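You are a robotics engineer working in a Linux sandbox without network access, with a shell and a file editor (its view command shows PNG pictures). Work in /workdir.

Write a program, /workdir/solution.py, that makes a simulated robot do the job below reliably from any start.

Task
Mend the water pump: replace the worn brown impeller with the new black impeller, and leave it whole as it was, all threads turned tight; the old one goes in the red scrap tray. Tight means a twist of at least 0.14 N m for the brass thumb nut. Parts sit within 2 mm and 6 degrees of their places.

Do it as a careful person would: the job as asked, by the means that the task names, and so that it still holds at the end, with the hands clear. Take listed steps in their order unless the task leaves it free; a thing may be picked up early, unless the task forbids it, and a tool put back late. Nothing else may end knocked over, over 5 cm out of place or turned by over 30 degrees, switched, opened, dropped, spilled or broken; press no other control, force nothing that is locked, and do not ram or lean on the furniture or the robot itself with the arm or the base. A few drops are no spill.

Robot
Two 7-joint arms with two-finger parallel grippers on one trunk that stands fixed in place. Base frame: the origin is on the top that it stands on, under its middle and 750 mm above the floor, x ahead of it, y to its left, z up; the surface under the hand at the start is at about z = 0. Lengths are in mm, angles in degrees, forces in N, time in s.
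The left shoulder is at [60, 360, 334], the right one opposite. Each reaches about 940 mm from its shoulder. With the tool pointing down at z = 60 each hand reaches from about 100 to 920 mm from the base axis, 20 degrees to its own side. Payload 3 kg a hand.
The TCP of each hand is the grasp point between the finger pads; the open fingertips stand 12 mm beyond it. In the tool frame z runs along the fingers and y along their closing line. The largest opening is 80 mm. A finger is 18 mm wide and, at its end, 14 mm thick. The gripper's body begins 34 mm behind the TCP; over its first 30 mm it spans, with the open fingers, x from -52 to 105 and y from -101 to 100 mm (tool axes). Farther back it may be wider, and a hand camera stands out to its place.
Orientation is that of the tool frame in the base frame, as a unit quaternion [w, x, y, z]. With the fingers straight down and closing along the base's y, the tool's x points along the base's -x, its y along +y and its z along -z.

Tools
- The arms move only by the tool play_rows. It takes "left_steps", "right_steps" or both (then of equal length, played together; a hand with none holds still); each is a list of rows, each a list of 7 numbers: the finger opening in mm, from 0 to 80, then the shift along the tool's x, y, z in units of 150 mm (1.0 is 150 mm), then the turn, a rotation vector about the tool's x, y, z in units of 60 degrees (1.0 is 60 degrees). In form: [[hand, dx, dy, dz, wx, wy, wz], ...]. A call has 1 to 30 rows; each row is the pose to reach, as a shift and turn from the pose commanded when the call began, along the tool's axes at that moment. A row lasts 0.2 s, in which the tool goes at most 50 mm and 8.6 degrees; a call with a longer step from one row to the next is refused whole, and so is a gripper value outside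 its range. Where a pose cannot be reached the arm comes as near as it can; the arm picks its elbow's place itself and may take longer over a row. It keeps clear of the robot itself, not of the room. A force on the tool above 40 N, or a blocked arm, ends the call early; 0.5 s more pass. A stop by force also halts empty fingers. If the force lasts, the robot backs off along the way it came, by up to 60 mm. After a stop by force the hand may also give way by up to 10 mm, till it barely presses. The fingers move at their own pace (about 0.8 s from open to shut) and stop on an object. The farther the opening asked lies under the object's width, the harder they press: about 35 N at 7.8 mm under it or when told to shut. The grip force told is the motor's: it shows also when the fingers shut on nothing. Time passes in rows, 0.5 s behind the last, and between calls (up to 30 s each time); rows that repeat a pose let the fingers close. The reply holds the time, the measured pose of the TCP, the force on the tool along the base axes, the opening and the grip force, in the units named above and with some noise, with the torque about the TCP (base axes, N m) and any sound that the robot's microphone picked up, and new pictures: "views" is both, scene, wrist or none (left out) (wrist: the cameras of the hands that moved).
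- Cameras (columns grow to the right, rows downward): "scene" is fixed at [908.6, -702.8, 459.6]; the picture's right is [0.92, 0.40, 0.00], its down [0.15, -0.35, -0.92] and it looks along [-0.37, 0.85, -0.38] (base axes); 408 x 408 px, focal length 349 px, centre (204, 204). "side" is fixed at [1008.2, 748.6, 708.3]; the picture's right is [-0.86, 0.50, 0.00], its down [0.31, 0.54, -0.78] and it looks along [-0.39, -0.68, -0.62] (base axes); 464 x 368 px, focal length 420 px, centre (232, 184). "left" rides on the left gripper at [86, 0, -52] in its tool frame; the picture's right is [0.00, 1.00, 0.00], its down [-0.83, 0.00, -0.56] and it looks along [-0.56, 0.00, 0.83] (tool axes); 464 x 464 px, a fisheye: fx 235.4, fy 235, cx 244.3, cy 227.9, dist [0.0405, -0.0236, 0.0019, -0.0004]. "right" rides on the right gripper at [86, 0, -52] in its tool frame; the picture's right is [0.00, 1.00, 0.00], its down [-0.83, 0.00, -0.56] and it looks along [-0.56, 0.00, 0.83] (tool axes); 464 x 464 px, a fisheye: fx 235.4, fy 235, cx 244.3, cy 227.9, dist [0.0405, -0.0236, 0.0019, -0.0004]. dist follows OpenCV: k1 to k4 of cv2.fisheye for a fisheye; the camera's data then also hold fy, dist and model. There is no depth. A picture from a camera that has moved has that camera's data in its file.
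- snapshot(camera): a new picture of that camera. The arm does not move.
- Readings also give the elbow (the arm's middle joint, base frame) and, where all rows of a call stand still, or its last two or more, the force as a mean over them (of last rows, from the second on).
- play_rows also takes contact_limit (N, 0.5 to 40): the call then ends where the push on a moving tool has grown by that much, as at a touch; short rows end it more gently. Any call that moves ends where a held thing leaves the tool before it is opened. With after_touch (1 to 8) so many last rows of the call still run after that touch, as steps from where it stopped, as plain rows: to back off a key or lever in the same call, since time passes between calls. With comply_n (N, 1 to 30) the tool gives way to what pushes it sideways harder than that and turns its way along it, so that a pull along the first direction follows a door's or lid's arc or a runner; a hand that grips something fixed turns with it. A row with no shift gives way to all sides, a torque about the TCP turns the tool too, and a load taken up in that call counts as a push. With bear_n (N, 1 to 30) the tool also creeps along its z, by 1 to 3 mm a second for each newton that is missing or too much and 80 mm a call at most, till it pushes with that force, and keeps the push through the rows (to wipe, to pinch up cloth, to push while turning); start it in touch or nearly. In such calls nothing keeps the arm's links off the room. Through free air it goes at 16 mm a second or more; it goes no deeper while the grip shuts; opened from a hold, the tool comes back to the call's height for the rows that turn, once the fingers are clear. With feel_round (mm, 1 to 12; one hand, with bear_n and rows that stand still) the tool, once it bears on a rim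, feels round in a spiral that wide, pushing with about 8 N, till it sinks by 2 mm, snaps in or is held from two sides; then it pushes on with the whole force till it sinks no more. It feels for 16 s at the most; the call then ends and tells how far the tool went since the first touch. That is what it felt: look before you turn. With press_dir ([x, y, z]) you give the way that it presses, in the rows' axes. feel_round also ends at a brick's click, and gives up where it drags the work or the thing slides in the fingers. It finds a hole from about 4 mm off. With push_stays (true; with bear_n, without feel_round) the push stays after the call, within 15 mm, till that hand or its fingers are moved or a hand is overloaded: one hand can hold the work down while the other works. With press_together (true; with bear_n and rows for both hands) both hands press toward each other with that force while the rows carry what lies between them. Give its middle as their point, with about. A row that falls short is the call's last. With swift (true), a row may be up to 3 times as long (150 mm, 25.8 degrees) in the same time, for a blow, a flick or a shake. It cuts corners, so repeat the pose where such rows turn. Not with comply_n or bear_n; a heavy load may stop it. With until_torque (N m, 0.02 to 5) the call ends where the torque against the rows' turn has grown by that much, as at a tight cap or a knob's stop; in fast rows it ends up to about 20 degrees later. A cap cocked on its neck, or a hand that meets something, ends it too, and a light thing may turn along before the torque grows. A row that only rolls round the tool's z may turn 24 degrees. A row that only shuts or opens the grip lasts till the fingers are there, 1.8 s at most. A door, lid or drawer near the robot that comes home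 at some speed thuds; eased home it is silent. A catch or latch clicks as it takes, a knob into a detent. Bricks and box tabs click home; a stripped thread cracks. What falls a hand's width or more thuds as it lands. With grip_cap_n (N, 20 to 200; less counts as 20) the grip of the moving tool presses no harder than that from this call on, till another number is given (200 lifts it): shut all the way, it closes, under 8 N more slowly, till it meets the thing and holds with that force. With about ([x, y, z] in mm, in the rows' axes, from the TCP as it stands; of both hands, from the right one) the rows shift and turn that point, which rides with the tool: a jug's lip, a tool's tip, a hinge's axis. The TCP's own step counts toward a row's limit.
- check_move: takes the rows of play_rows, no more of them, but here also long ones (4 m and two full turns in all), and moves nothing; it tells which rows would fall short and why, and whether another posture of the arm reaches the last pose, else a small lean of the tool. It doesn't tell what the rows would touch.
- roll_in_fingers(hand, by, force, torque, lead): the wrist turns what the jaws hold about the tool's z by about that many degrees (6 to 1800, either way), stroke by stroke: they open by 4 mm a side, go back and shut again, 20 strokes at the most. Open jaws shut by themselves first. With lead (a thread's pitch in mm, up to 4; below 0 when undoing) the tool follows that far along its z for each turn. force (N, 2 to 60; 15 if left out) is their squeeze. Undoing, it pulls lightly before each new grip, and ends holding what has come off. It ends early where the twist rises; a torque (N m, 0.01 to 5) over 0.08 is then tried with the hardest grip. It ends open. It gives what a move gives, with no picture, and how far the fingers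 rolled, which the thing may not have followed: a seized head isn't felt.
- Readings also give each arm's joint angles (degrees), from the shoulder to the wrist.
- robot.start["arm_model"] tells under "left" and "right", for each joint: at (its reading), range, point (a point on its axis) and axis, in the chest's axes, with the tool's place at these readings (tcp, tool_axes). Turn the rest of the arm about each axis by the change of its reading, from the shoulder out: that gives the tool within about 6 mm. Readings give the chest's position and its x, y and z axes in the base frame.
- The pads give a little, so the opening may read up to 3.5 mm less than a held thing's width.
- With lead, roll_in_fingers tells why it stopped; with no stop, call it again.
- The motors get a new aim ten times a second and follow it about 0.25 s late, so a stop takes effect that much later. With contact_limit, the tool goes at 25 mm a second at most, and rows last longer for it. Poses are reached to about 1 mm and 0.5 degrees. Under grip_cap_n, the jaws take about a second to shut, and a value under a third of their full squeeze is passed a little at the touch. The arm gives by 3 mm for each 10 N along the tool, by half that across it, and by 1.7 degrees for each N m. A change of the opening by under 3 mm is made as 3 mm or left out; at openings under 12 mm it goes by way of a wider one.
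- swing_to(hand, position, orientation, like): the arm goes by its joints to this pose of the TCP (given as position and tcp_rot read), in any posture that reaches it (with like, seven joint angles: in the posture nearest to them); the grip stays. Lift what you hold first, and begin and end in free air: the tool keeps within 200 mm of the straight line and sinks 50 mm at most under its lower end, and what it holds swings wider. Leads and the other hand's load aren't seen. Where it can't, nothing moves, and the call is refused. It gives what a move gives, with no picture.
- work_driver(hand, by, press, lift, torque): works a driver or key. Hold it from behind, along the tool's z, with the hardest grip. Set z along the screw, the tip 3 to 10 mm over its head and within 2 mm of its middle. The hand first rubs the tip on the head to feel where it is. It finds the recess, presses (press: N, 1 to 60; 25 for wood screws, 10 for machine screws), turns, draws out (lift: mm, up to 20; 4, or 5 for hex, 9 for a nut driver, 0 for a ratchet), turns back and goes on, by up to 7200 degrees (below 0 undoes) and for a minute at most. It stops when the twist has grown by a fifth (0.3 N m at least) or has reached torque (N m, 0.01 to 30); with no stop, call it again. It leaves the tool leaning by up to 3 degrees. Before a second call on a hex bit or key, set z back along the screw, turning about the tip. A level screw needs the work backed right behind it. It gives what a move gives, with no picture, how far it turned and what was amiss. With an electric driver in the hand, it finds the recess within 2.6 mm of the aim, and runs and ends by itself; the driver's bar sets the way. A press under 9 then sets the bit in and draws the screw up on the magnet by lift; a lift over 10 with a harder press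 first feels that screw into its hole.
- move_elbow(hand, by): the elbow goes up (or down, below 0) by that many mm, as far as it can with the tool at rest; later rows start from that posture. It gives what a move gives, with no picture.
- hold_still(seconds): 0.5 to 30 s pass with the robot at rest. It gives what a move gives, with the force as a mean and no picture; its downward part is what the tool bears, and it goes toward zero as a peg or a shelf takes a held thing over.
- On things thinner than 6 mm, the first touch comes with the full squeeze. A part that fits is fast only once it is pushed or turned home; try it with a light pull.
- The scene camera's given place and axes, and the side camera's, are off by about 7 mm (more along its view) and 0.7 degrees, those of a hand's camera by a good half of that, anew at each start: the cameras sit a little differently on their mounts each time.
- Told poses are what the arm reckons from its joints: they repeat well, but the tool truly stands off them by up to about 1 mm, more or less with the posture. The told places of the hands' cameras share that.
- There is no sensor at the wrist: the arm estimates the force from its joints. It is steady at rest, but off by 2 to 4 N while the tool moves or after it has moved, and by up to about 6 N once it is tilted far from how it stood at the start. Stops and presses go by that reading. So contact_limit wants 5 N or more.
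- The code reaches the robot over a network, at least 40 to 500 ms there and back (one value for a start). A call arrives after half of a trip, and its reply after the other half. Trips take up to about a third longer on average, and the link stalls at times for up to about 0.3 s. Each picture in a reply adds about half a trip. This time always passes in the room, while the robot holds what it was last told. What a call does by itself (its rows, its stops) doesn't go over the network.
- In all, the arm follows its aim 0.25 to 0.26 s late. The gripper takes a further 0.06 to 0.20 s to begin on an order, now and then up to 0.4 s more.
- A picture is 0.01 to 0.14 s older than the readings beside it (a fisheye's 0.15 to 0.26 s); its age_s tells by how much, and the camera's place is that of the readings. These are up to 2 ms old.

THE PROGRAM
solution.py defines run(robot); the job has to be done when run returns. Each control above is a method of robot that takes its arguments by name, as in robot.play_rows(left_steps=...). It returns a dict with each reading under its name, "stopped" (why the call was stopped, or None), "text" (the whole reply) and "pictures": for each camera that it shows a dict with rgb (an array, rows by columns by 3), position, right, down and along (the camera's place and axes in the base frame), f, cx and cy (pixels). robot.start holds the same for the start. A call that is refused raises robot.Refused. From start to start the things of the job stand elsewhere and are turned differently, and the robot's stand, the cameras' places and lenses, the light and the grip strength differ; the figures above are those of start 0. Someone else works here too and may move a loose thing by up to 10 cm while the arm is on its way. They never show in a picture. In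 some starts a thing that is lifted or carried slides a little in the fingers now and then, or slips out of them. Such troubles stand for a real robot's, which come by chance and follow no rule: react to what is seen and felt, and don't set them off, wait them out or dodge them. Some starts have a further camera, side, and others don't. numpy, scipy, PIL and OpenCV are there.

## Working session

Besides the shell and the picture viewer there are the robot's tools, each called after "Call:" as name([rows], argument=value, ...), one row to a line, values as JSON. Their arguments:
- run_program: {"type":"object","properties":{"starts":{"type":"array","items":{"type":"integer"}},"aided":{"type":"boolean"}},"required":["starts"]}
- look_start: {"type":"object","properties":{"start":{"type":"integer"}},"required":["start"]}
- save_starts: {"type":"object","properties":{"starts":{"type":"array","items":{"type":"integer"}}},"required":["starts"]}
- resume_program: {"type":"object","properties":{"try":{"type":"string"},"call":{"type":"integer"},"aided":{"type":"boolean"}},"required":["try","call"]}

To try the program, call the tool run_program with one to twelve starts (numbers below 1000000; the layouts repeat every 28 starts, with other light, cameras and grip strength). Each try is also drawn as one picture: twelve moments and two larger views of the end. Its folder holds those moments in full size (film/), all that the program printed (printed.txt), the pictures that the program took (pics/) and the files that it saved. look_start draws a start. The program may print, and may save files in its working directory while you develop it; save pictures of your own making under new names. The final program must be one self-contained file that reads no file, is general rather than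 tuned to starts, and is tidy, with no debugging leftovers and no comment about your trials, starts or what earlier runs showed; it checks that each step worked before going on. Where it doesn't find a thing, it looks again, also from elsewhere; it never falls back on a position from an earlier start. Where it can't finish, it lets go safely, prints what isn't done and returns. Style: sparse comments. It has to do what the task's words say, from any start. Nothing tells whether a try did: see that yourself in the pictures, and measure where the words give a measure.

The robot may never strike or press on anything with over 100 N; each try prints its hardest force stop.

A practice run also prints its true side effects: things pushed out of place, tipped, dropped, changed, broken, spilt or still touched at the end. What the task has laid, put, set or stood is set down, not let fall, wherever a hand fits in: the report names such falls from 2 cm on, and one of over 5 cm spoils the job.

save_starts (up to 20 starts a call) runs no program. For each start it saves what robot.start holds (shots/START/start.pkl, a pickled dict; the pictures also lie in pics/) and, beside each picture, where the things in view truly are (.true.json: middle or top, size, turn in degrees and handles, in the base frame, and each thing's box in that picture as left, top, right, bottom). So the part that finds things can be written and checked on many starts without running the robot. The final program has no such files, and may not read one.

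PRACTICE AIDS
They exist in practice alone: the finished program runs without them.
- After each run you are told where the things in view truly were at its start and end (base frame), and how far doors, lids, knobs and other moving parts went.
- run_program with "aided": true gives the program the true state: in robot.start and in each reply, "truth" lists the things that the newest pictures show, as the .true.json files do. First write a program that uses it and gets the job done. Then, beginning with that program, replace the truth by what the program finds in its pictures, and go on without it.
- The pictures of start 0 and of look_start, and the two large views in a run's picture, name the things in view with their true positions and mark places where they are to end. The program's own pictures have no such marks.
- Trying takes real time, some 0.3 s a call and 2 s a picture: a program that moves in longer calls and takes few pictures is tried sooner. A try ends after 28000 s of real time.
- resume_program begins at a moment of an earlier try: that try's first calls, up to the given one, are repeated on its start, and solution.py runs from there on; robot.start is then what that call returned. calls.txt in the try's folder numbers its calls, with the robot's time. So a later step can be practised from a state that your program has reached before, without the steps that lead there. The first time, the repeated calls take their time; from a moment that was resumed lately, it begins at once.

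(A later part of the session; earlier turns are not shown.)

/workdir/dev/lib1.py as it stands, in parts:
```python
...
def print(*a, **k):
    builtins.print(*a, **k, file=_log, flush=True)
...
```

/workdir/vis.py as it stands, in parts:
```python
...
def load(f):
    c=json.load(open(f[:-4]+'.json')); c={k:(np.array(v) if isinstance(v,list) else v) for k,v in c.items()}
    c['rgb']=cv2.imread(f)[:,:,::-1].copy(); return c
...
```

View /workdir/tmp/a.png

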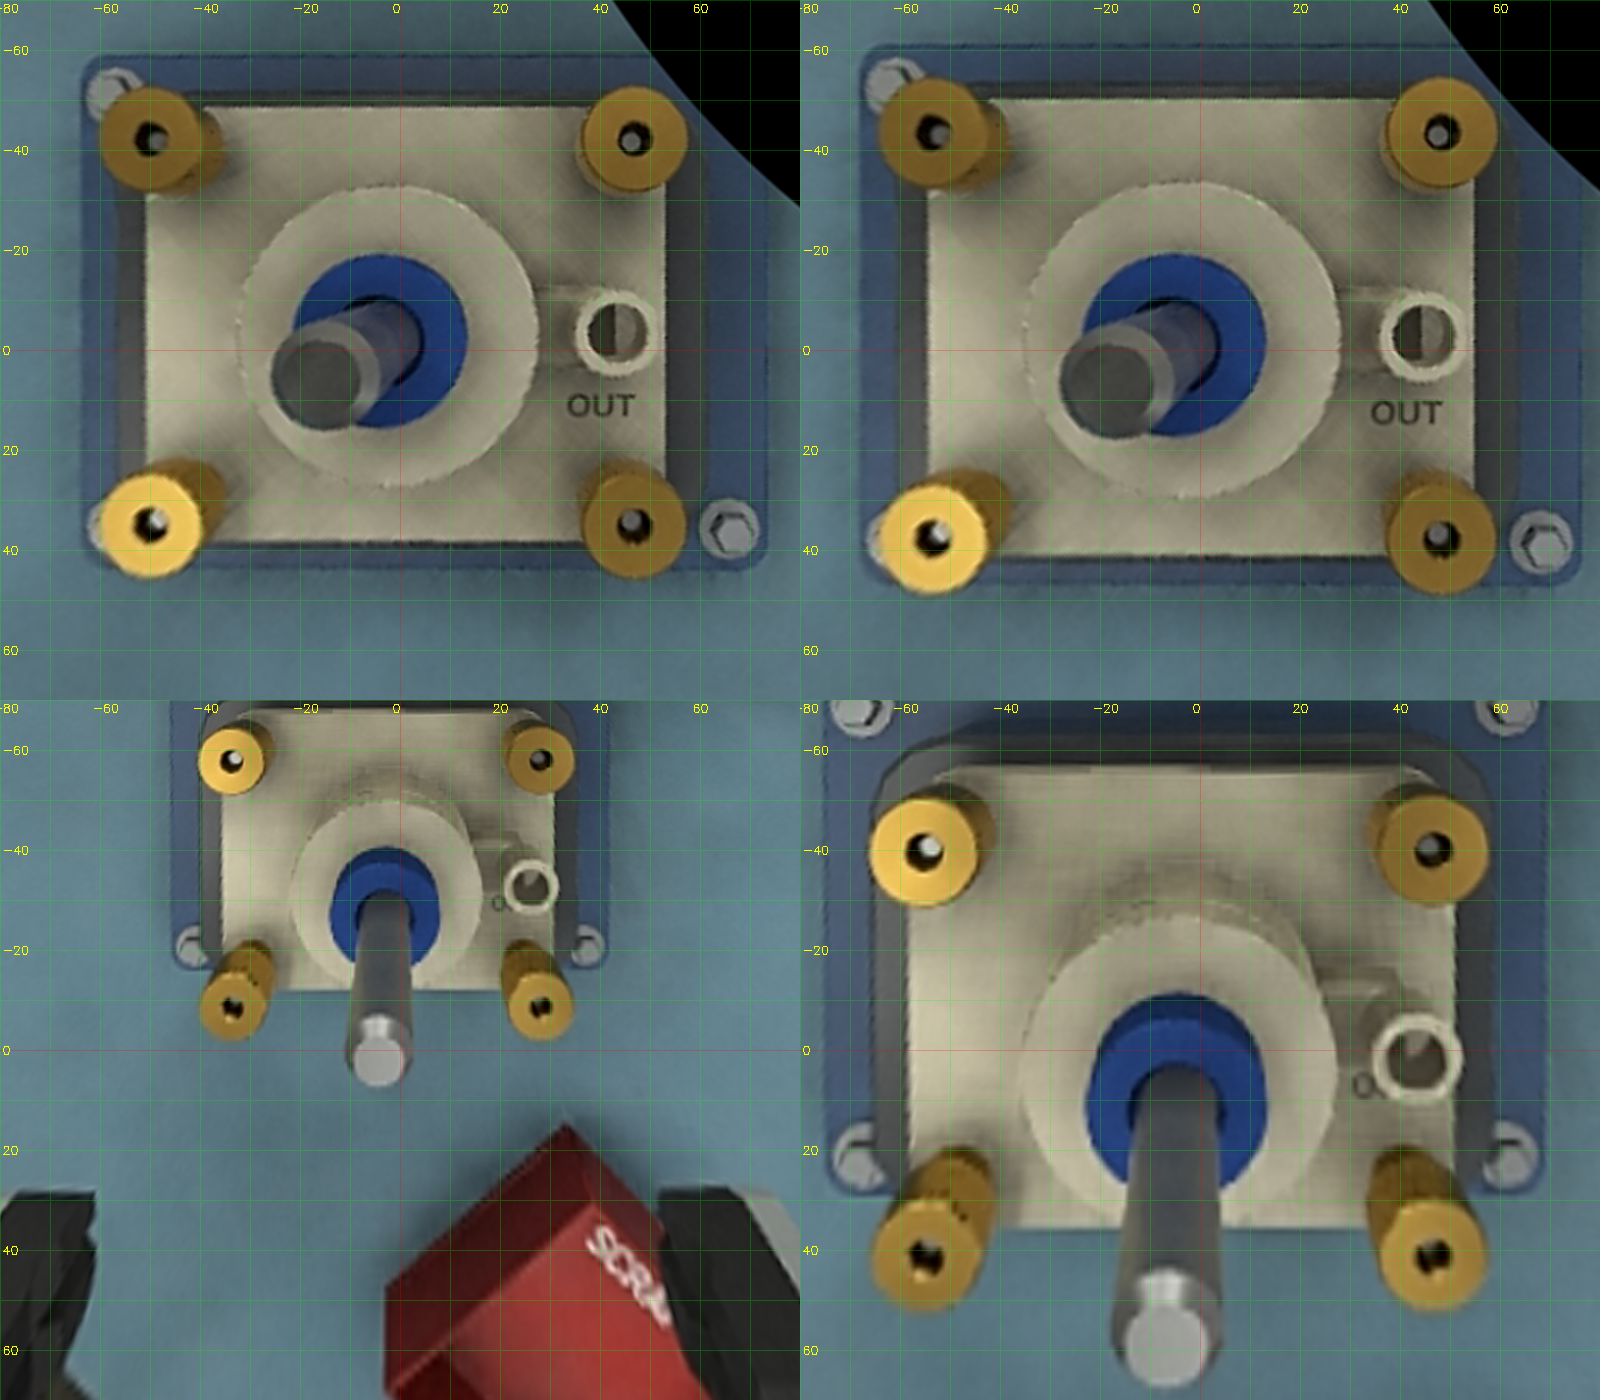

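View /workdir/tmp/b.png

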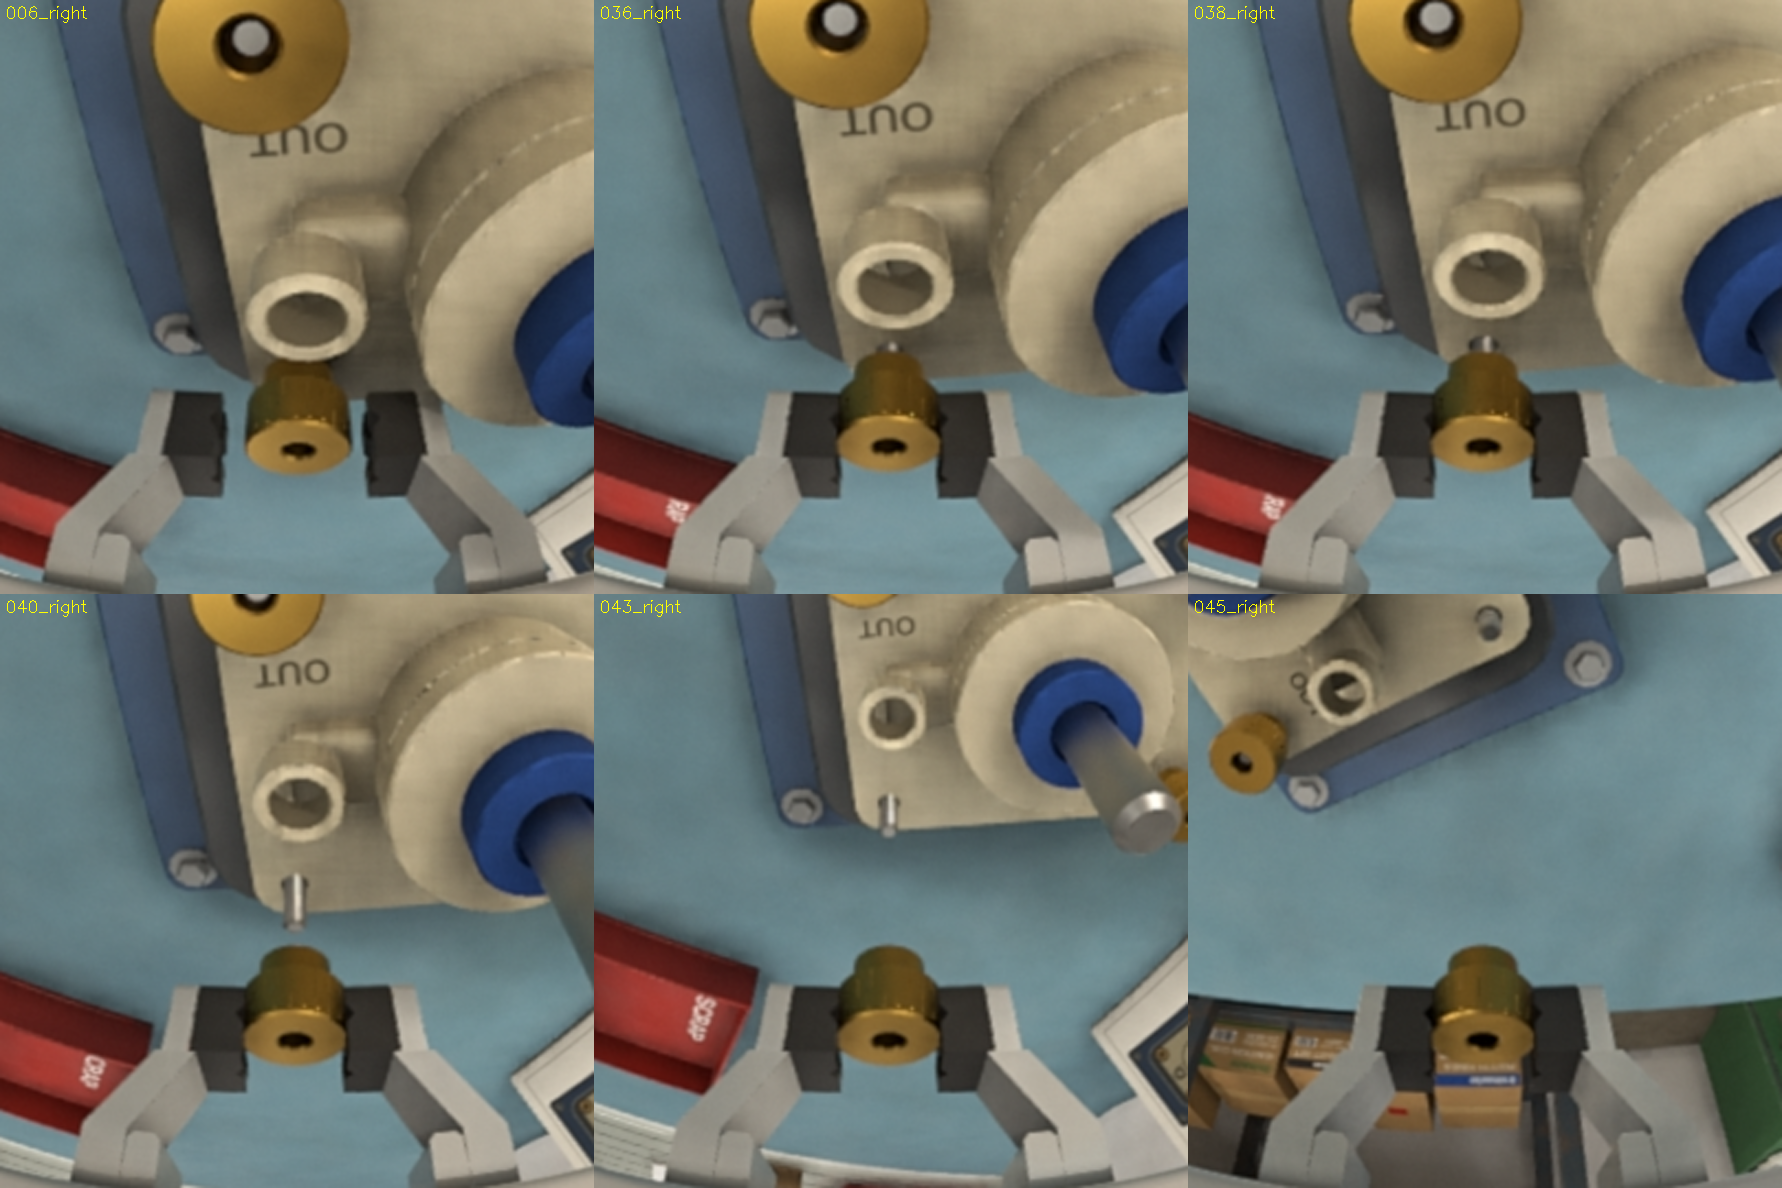

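```bash
cd /workdir; cat > kin.py <<'E'
import numpy as np, pickle, json, glob
from scipy.spatial.transform import Rotation as Rot
from scipy.optimize import least_squares
st=pickle.load(open('shots/0/start.pkl','rb'))
DOWN=np.diag([-1.,1,-1])
def down(yaw,pitch=0): return Rot.from_euler('z',yaw,degrees=True).as_matrix()@DOWN@Rot.from_euler('y',pitch,degrees=True).as_matrix()
def fk(q,h='right'):
    m=st['arm_model'][h]; R=np.eye(3); t=np.zeros(3); pts=[]
    for i in range(7):
        a=np.array(m['axis'][i]); p=np.array(m['point'][i]); pts.append(R@p+t+[0,0,334])
        r=Rot.from_rotvec(a/np.linalg.norm(a)*np.radians(q[i]-m['at'][i])).as_matrix()
        t=t+R@(p-r@p); R=R@r
    return R@np.array(m['tcp'])+t+[0,0,334], R@np.array(m['tool_axes']).T, pts
def ik(p,R,q0,h='right'):
    rg=np.array(st['arm_model'][h]['range'])
    def f(q):
        a,b,_=fk(q,h); return np.r_[a-p,200*Rot.from_matrix(b@R.T).as_rotvec(),0.003*(q-q0)]
    s=least_squares(f,np.clip(q0,rg[:,0]+3,rg[:,1]-3),bounds=(rg[:,0]+2,rg[:,1]-2),max_nfev=40)
    return s.x,np.linalg.norm(s.fun[:6])
def layout(s):
    d={}
    for f in glob.glob(f'shots/{s}/pics/*.true.json'):
        for t in json.load(open(f))['things']:
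            if 'centre' in t: d[t['name']]=t
    return d
if __name__=='__main__':
    np.set_printoptions(suppress=True,precision=0,linewidth=200)
    for s in [0,2,4,5,6,12,16,19,21]:
        d=layout(s); P=np.array(d['cream pump housing']['centre']); y=d['cream pump housing']['yaw']
        print(s,P,y)
        for h in (y,y-180):
            for q7 in (80,-170):
                q,e=ik(P,down(h+180,45),np.array([35,30,0,100,0,55,q7])); 
                if e<2: print('   pump',h,q,round(e,1),fk(q)[2][3])
    for h in range(-180,180,30):
        for q7 in (80,-170):
            q,e=ik(np.array([445,-300,24.]),down(h+180,45),np.array([10,30,0,110,0,55,q7])); 
            if e<2: print('board',h,q,round(e,1),fk(q)[2][3])
    for y in (300,400,440,500):
      for pit in (0,-25,25,45):
        for h in (50,90):
          for q7 in (100,-20):
            q,e=ik(np.array([540,y,20.]),down(h+180*(pit>0),pit),np.array([55,60,0,50,0,70,q7])); 
            if e<2: print('tray',y,pit,h,q,round(e,1)); break
E
python3 kin.py
```

```text
0 [440. 137.  59.] 139.0
   pump 139.0 [ 28.  44.  17. 103.  44.  52.  49.] 0.0 [ 291. -209.  508.]
   pump -41.0 [ 81.  47. -21.  99. -34.  55. -50.] 0.0 [133. -86. 496.]
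2 [456.   7.  59.] 26.0
   pump 26.0 [118.  62. -59. 128. 152.  20.  94.] 0.0 [-16. -62. 444.]
   pump -154.0 [27. 49. 15. 88. -0. 88. 16.] 0.0 [ 309. -207.  480.]
   pump -154.0 [ 59.  52. -25.  86.  25.  93.  -1.] 0.0 [ 242. -126.  471.]
4 [546.  16.  59.] 163.0
   pump 163.0 [17. 54. 15. 81. 19. 80. 37.] 0.0 [ 342. -250.  456.]
   pump -17.0 [ 82.  66. -39.  83. 162. -31.  97.] 1.6 [156. -56. 406.]
   pump -17.0 [ 68.  39. -27. 117. -73.  25. -47.] 0.0 [ 190. -138.  535.]
5 [517.   7.  59.] 102.0
   pump 102.0 [ 15.  34.  18. 120.  72.  35.  43.] 0.0 [ 289. -273.  550.]
   pump -78.0 [ 43.  46.   7.  93. -41.  77. -30.] 0.0 [ 261. -159.  495.]
   pump -78.0 [ 78.  52. -35.  96.  -9.  67. -48.] 0.0 [166. -85. 474.]
6 [574. 108.  59.] 113.0
   pump 113.0 [22. 49. 16. 94. 51. 43. 58.] 0.0 [ 321. -232.  483.]
   pump -67.0 [ 51.  63.   2.  62. -40.  83. -45.] 0.0 [ 258. -110.  403.]
   pump -67.0 [ 69.  67. -28.  64. -13.  77. -56.] 0.0 [209. -76. 393.]
12 [455. 109.  59.] 65.0
   pump 65.0 [ 56.  34.  -4. 115. 142.  18.  30.] 0.0 [ 204. -159.  548.]
   pump -115.0 [ 47.  65.  11.  56. -17. 104.  -7.] 0.0 [ 268. -115.  392.]
   pump -115.0 [ 73.  71. -37.  56.  20. 105. -24.] 0.0 [203. -69. 375.]
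16 [559. 127.  59.] 124.0
   pump 124.0 [21. 52. 18. 89. 42. 50. 59.] 0.0 [ 328. -228.  467.]
   pump -56.0 [ 51.  59.   6.  70. -48.  77. -47.] 0.0 [ 253. -113.  427.]
   pump -56.0 [ 75.  63. -31.  73. -15.  67. -60.] 0.0 [182. -67. 412.]
19 [552. 125.  59.] 36.0
   pump 36.0 [  56.   48.   -9.  115.   11.  -27. -175.] 0.0 [ 232. -126.  483.]
21 [527. -85.  59.] 72.0
   pump 72.0 [ 32.  27.  -5. 130. 110.  34.  32.] 0.0 [ 247. -252.  579.]
   pump 72.0 [ -20.   48.   29.  130.  -70.  -23. -183.] 0.0 [ 340. -418.  492.]
   pump -108.0 [ 32.  45.   8.  95. -28.  83. -18.] 0.0 [ 293. -203.  500.]
   pump -108.0 [ 61.  48. -26.  96.  -5.  77. -33.] 0.0 [ 230. -128.  489.]
board -180 [ -7.  35.  14. 123.  -3.  68.   9.] 0.0 [ 306. -372.  549.]
board -180 [ 39.  39. -31. 122.  24.  73. -12.] 0.0 [ 285. -234.  534.]
board -150 [  1.  34.  13. 124. -20.  69.  -1.] 0.0 [ 303. -339.  551.]
board -150 [ 50.  40. -34. 124.  10.  67. -25.] 0.0 [ 260. -196.  533.]
board -120 [  9.  31.  10. 130. -37.  64. -10.] 0.0 [ 286. -311.  564.]
board -120 [ 57.  36. -34. 132.  -8.  54. -32.] 0.0 [ 231. -183.  548.]
board -90 [ 16.  26.   6. 139. -59.  54. -16.] 0.0 [ 263. -293.  581.]
board -90 [ 62.  32. -36. 142. -35.  39. -31.] 0.0 [ 209. -186.  567.]
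board -60 [ 32.  23. -11. 147. -87.  40. -15.] 0.0 [ 236. -268.  593.]
board -30 [100.  66. -52. 141. 162.   6. 117.] 0.1 [ 68. -44. 414.]
board -30 [  26.   21.   -8.  152. -127.   38.   -6.] 0.0 [ 234. -289.  601.]
board 30 [-11.  20.  13. 153. 152.  37.  -1.] 0.0 [ 245. -377.  603.]
board 60 [  6.  21.  -6. 151. 111.  44.  12.] 0.0 [ 250. -350.  599.]
board 60 [ -49.   47.   22.  150.  -71.  -31. -207.] 1.5 [ 268. -555.  493.]
board 90 [-15.  24.  11. 145.  72.  43.  17.] 0.0 [ 260. -399.  589.]
board 120 [-17.  28.  12. 137.  39.  52.  21.] 0.0 [ 276. -407.  574.]
board 150 [ -9.  32.   9. 128.  18.  62.  16.] 0.0 [ 295. -386.  560.]
tray 300 -25 50 [ 46.  67.  10.  69. -24.  21.  19.] 0.0
tray 300 -25 90 [ 36.  71.  26.  64. -11.  30. -40.] 0.0
tray 300 25 50 [  39.   69.   20.   67.  -40.   24. -153.] 0.0
tray 300 25 90 [ 58.  68.  -8.  62.  40.  35. 116.] 0.0
tray 300 45 50 [ 75.  74. -21.  65.  90.   2. 117.] 1.9
tray 300 45 90 [38. 69. 23. 71. 46. 15. 89.] 0.0
```

```bash
cd /workdir && ls -la . dev runs tmp | head -120 && cat dev/lib1.py
```

```text
.:
total 60
drwxr-xr-x  8 agent agent 4096 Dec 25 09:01 .
drwxr-xr-x 22 root  root  4096 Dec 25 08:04 ..
drwxr-xr-x  2 agent agent 4096 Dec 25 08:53 dev
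-rw-r--r--  1 agent agent 2181 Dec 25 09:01 kin.py
-rwxr-xr-x  1 agent agent   93 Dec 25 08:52 lg.sh
-rw-r--r--  1 agent agent  867 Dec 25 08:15 mos.py
drwxr-xr-x  2 agent agent 4096 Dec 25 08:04 pics
drwxr-xr-x 17 agent agent 4096 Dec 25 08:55 runs
drwxr-xr-x 30 agent agent 4096 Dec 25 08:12 shots
-rw-r--r--  1 agent agent 4815 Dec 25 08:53 solution.py
drwxr-xr-x  3 agent agent 4096 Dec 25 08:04 start0
-rw-r--r--  1 agent agent  537 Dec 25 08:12 tab.py
drwxr-xr-x  2 agent agent 4096 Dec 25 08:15 tmp
-rw-r--r--  1 agent agent 1778 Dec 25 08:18 vis.py

dev:
total 44
drwxr-xr-x 2 agent agent 4096 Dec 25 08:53 .
drwxr-xr-x 8 agent agent 4096 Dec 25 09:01 ..
-rw-r--r-- 1 agent agent 1021 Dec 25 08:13 e1.py
-rw-r--r-- 1 agent agent  695 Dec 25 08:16 e2.py
-rw-r--r-- 1 agent agent 1106 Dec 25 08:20 e3.py
-rw-r--r-- 1 agent agent 1723 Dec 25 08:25 e4.py
-rw-r--r-- 1 agent agent 2256 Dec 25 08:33 e5.py
-rw-r--r-- 1 agent agent 3118 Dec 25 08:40 e6.py
-rw-r--r-- 1 agent agent 1735 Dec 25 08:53 e7.py
-rw-r--r-- 1 agent agent 1939 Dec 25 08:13 lib0.py
-rw-r--r-- 1 agent agent 3080 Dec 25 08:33 lib1.py

runs:
total 68
drwxr-xr-x 17 agent agent 4096 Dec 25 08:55 .
drwxr-xr-x  8 agent agent 4096 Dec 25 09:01 ..
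drwxr-xr-x  4 agent agent 4096 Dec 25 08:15 003_start0
drwxr-xr-x  4 agent agent 4096 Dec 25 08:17 004_start0
drwxr-xr-x  4 agent agent 4096 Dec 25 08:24 005_start0
drwxr-xr-x  4 agent agent 4096 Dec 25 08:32 006_start0
drwxr-xr-x  4 agent agent 4096 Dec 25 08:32 006_start28
drwxr-xr-x  4 agent agent 4096 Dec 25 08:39 007_start0
drwxr-xr-x  4 agent agent 4096 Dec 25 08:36 007_start2
drwxr-xr-x  4 agent agent 4096 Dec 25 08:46 008_start0
drwxr-xr-x  4 agent agent 4096 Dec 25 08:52 008_start2
drwxr-xr-x  4 agent agent 4096 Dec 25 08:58 009_start0
drwxr-xr-x  4 agent agent 4096 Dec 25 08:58 009_start2
drwxr-xr-x  4 agent agent 4096 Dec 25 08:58 009_start3
drwxr-xr-x  4 agent agent 4096 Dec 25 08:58 009_start4
drwxr-xr-x  4 agent agent 4096 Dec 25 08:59 009_start5
drwxr-xr-x  4 agent agent 4096 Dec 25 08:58 009_start6

tmp:
total 35084
drwxr-xr-x 2 agent agent    4096 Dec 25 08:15 .
drwxr-xr-x 8 agent agent    4096 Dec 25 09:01 ..
-rw-r--r-- 1 agent agent 2274379 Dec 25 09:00 a.png
-rw-r--r-- 1 agent agent 2048997 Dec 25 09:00 b.png
-rw-r--r-- 1 agent agent 3209980 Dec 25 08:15 c.png
-rw-r--r-- 1 agent agent 3606482 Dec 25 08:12 m_left0.png
-rw-r--r-- 1 agent agent 3522431 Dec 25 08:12 m_left1.png
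-rw-r--r-- 1 agent agent 3356764 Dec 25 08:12 m_right0.png
-rw-r--r-- 1 agent agent 3529332 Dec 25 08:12 m_right1.png
-rw-r--r-- 1 agent agent 3667487 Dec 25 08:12 m_scene0.png
-rw-r--r-- 1 agent agent 3615401 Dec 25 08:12 m_scene1.png
-rw-r--r-- 1 agent agent 3418746 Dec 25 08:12 m_side0.png
-rw-r--r-- 1 agent agent 3616747 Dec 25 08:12 m_side1.png
-rw-r--r-- 1 agent agent   29717 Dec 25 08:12 tab.txt
import numpy as np, cv2, time
from scipy.spatial.transform import Rotation as Rot
np.set_printoptions(suppress=True, precision=2, linewidth=200)
def quat_R(q):
    return Rot.from_quat([q[1], q[2], q[3], q[0]]).as_matrix()
def R_quat(R):
    q = Rot.from_matrix(R).as_quat(); return [q[3], q[0], q[1], q[2]]
DOWN = np.diag([-1., 1, -1])
def down(yaw, pitch=0, roll=0):
    return Rot.from_euler('z', yaw, degrees=True).as_matrix() @ DOWN @ Rot.from_euler('yx', [pitch, roll], degrees=True).as_matrix()
def rv(w): return Rot.from_rotvec(np.array(w, float), degrees=True).as_matrix()
def extra(o): return [l for l in o['text'].split('\n') if not l.startswith(('left_', 'right_', 'chest', 't:', 'right joints', 'left joints'))]
class Arm:
    def __init__(s, robot, hand):
        s.r, s.h = robot, hand
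        s.take(robot.start); s.grip = 80; s.sync()
    def sync(s): s.cp, s.cR = s.p.copy(), s.R.copy()
    def take(s, o):
        s.o = o
        s.p = np.array(o[s.h + '_position'], float); s.R = quat_R(o[s.h + '_tcp_rot'])
        s.f = np.array(o[s.h + '_force']); s.w = o[s.h + '_gripper_width']; s.q = o[s.h + '_joint angles']
        s.T = np.array(o[s.h + '_ft_torque'])
        return o
    def rows(s, rows, **k):
        o = s.take(s.r.play_rows(**{s.h + '_steps': [[float(r[0])] + [float(v) / 150 for v in r[1:4]] + [float(v) / 60 for v in r[4:]] for r in rows]}, **k))
        s.grip = rows[-1][0]
        if o['stopped'] or 'bear_n' in k or 'comply_n' in k: s.sync()
        else:
            s.cp = s.cp + s.cR @ np.array(rows[-1][1:4], float); s.cR = s.cR @ rv(rows[-1][4:])
        return o
    def go(s, p=None, R=None, grip=None, step=45, astep=8.4, hold=0, **k):
        if grip is not None: s.grip = grip
        R = s.cR if R is None else R
        p = s.cp if p is None else np.array(p, float)
        d = s.cR.T @ (p - s.cp)
        w = Rot.from_matrix(s.cR.T @ R).as_rotvec(degrees=True)
        n = int(max(1, np.ceil(np.linalg.norm(d) / step), np.ceil(np.linalg.norm(w) / astep)))
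        if n + hold > 30:
            fr = 25 / n
            s.go(s.cp + (p - s.cp) * fr, s.cR @ rv(w * fr), None, step, astep)
            return s.go(p, R, None, step, astep, hold, **k)
        rows = [[s.grip, *(d * i / n), *(w * i / n)] for i in range(1, n + 1)]
        return s.rows(rows + [rows[-1]] * hold, **k)
    def show(s, tag=''):
        o = s.o
        print(tag, 't', o['t'], 'p', s.p, 'e', s.p - s.cp, Rot.from_matrix(s.R @ s.cR.T).as_rotvec(degrees=True), 'yaw %.1f' % np.degrees(np.arctan2(-s.R[0,1], s.R[1,1])), 'f', s.f, 'T', s.T, 'w', s.w, 'gf', o[s.h+'_gripper_force'], 'q7', s.q[6], extra(o))
def truth(o, key):
    for t in o.get('truth', []):
        if key in t['name'] and 'centre' in t: print('    ', t['name'], t['centre'], t['size'], t['yaw'], t['tilt'], t['foot_top_z'])
import builtins
_log = open('log.txt', 'w')
def print(*a, **k):
    builtins.print(*a, **k, file=_log, flush=True)
def find(o, key): return [t for t in o.get('truth', []) if key in t['name'] and 'centre' in t]
def wrap(a, c=0): return (a - c + 180) % 360 - 180 + c
```

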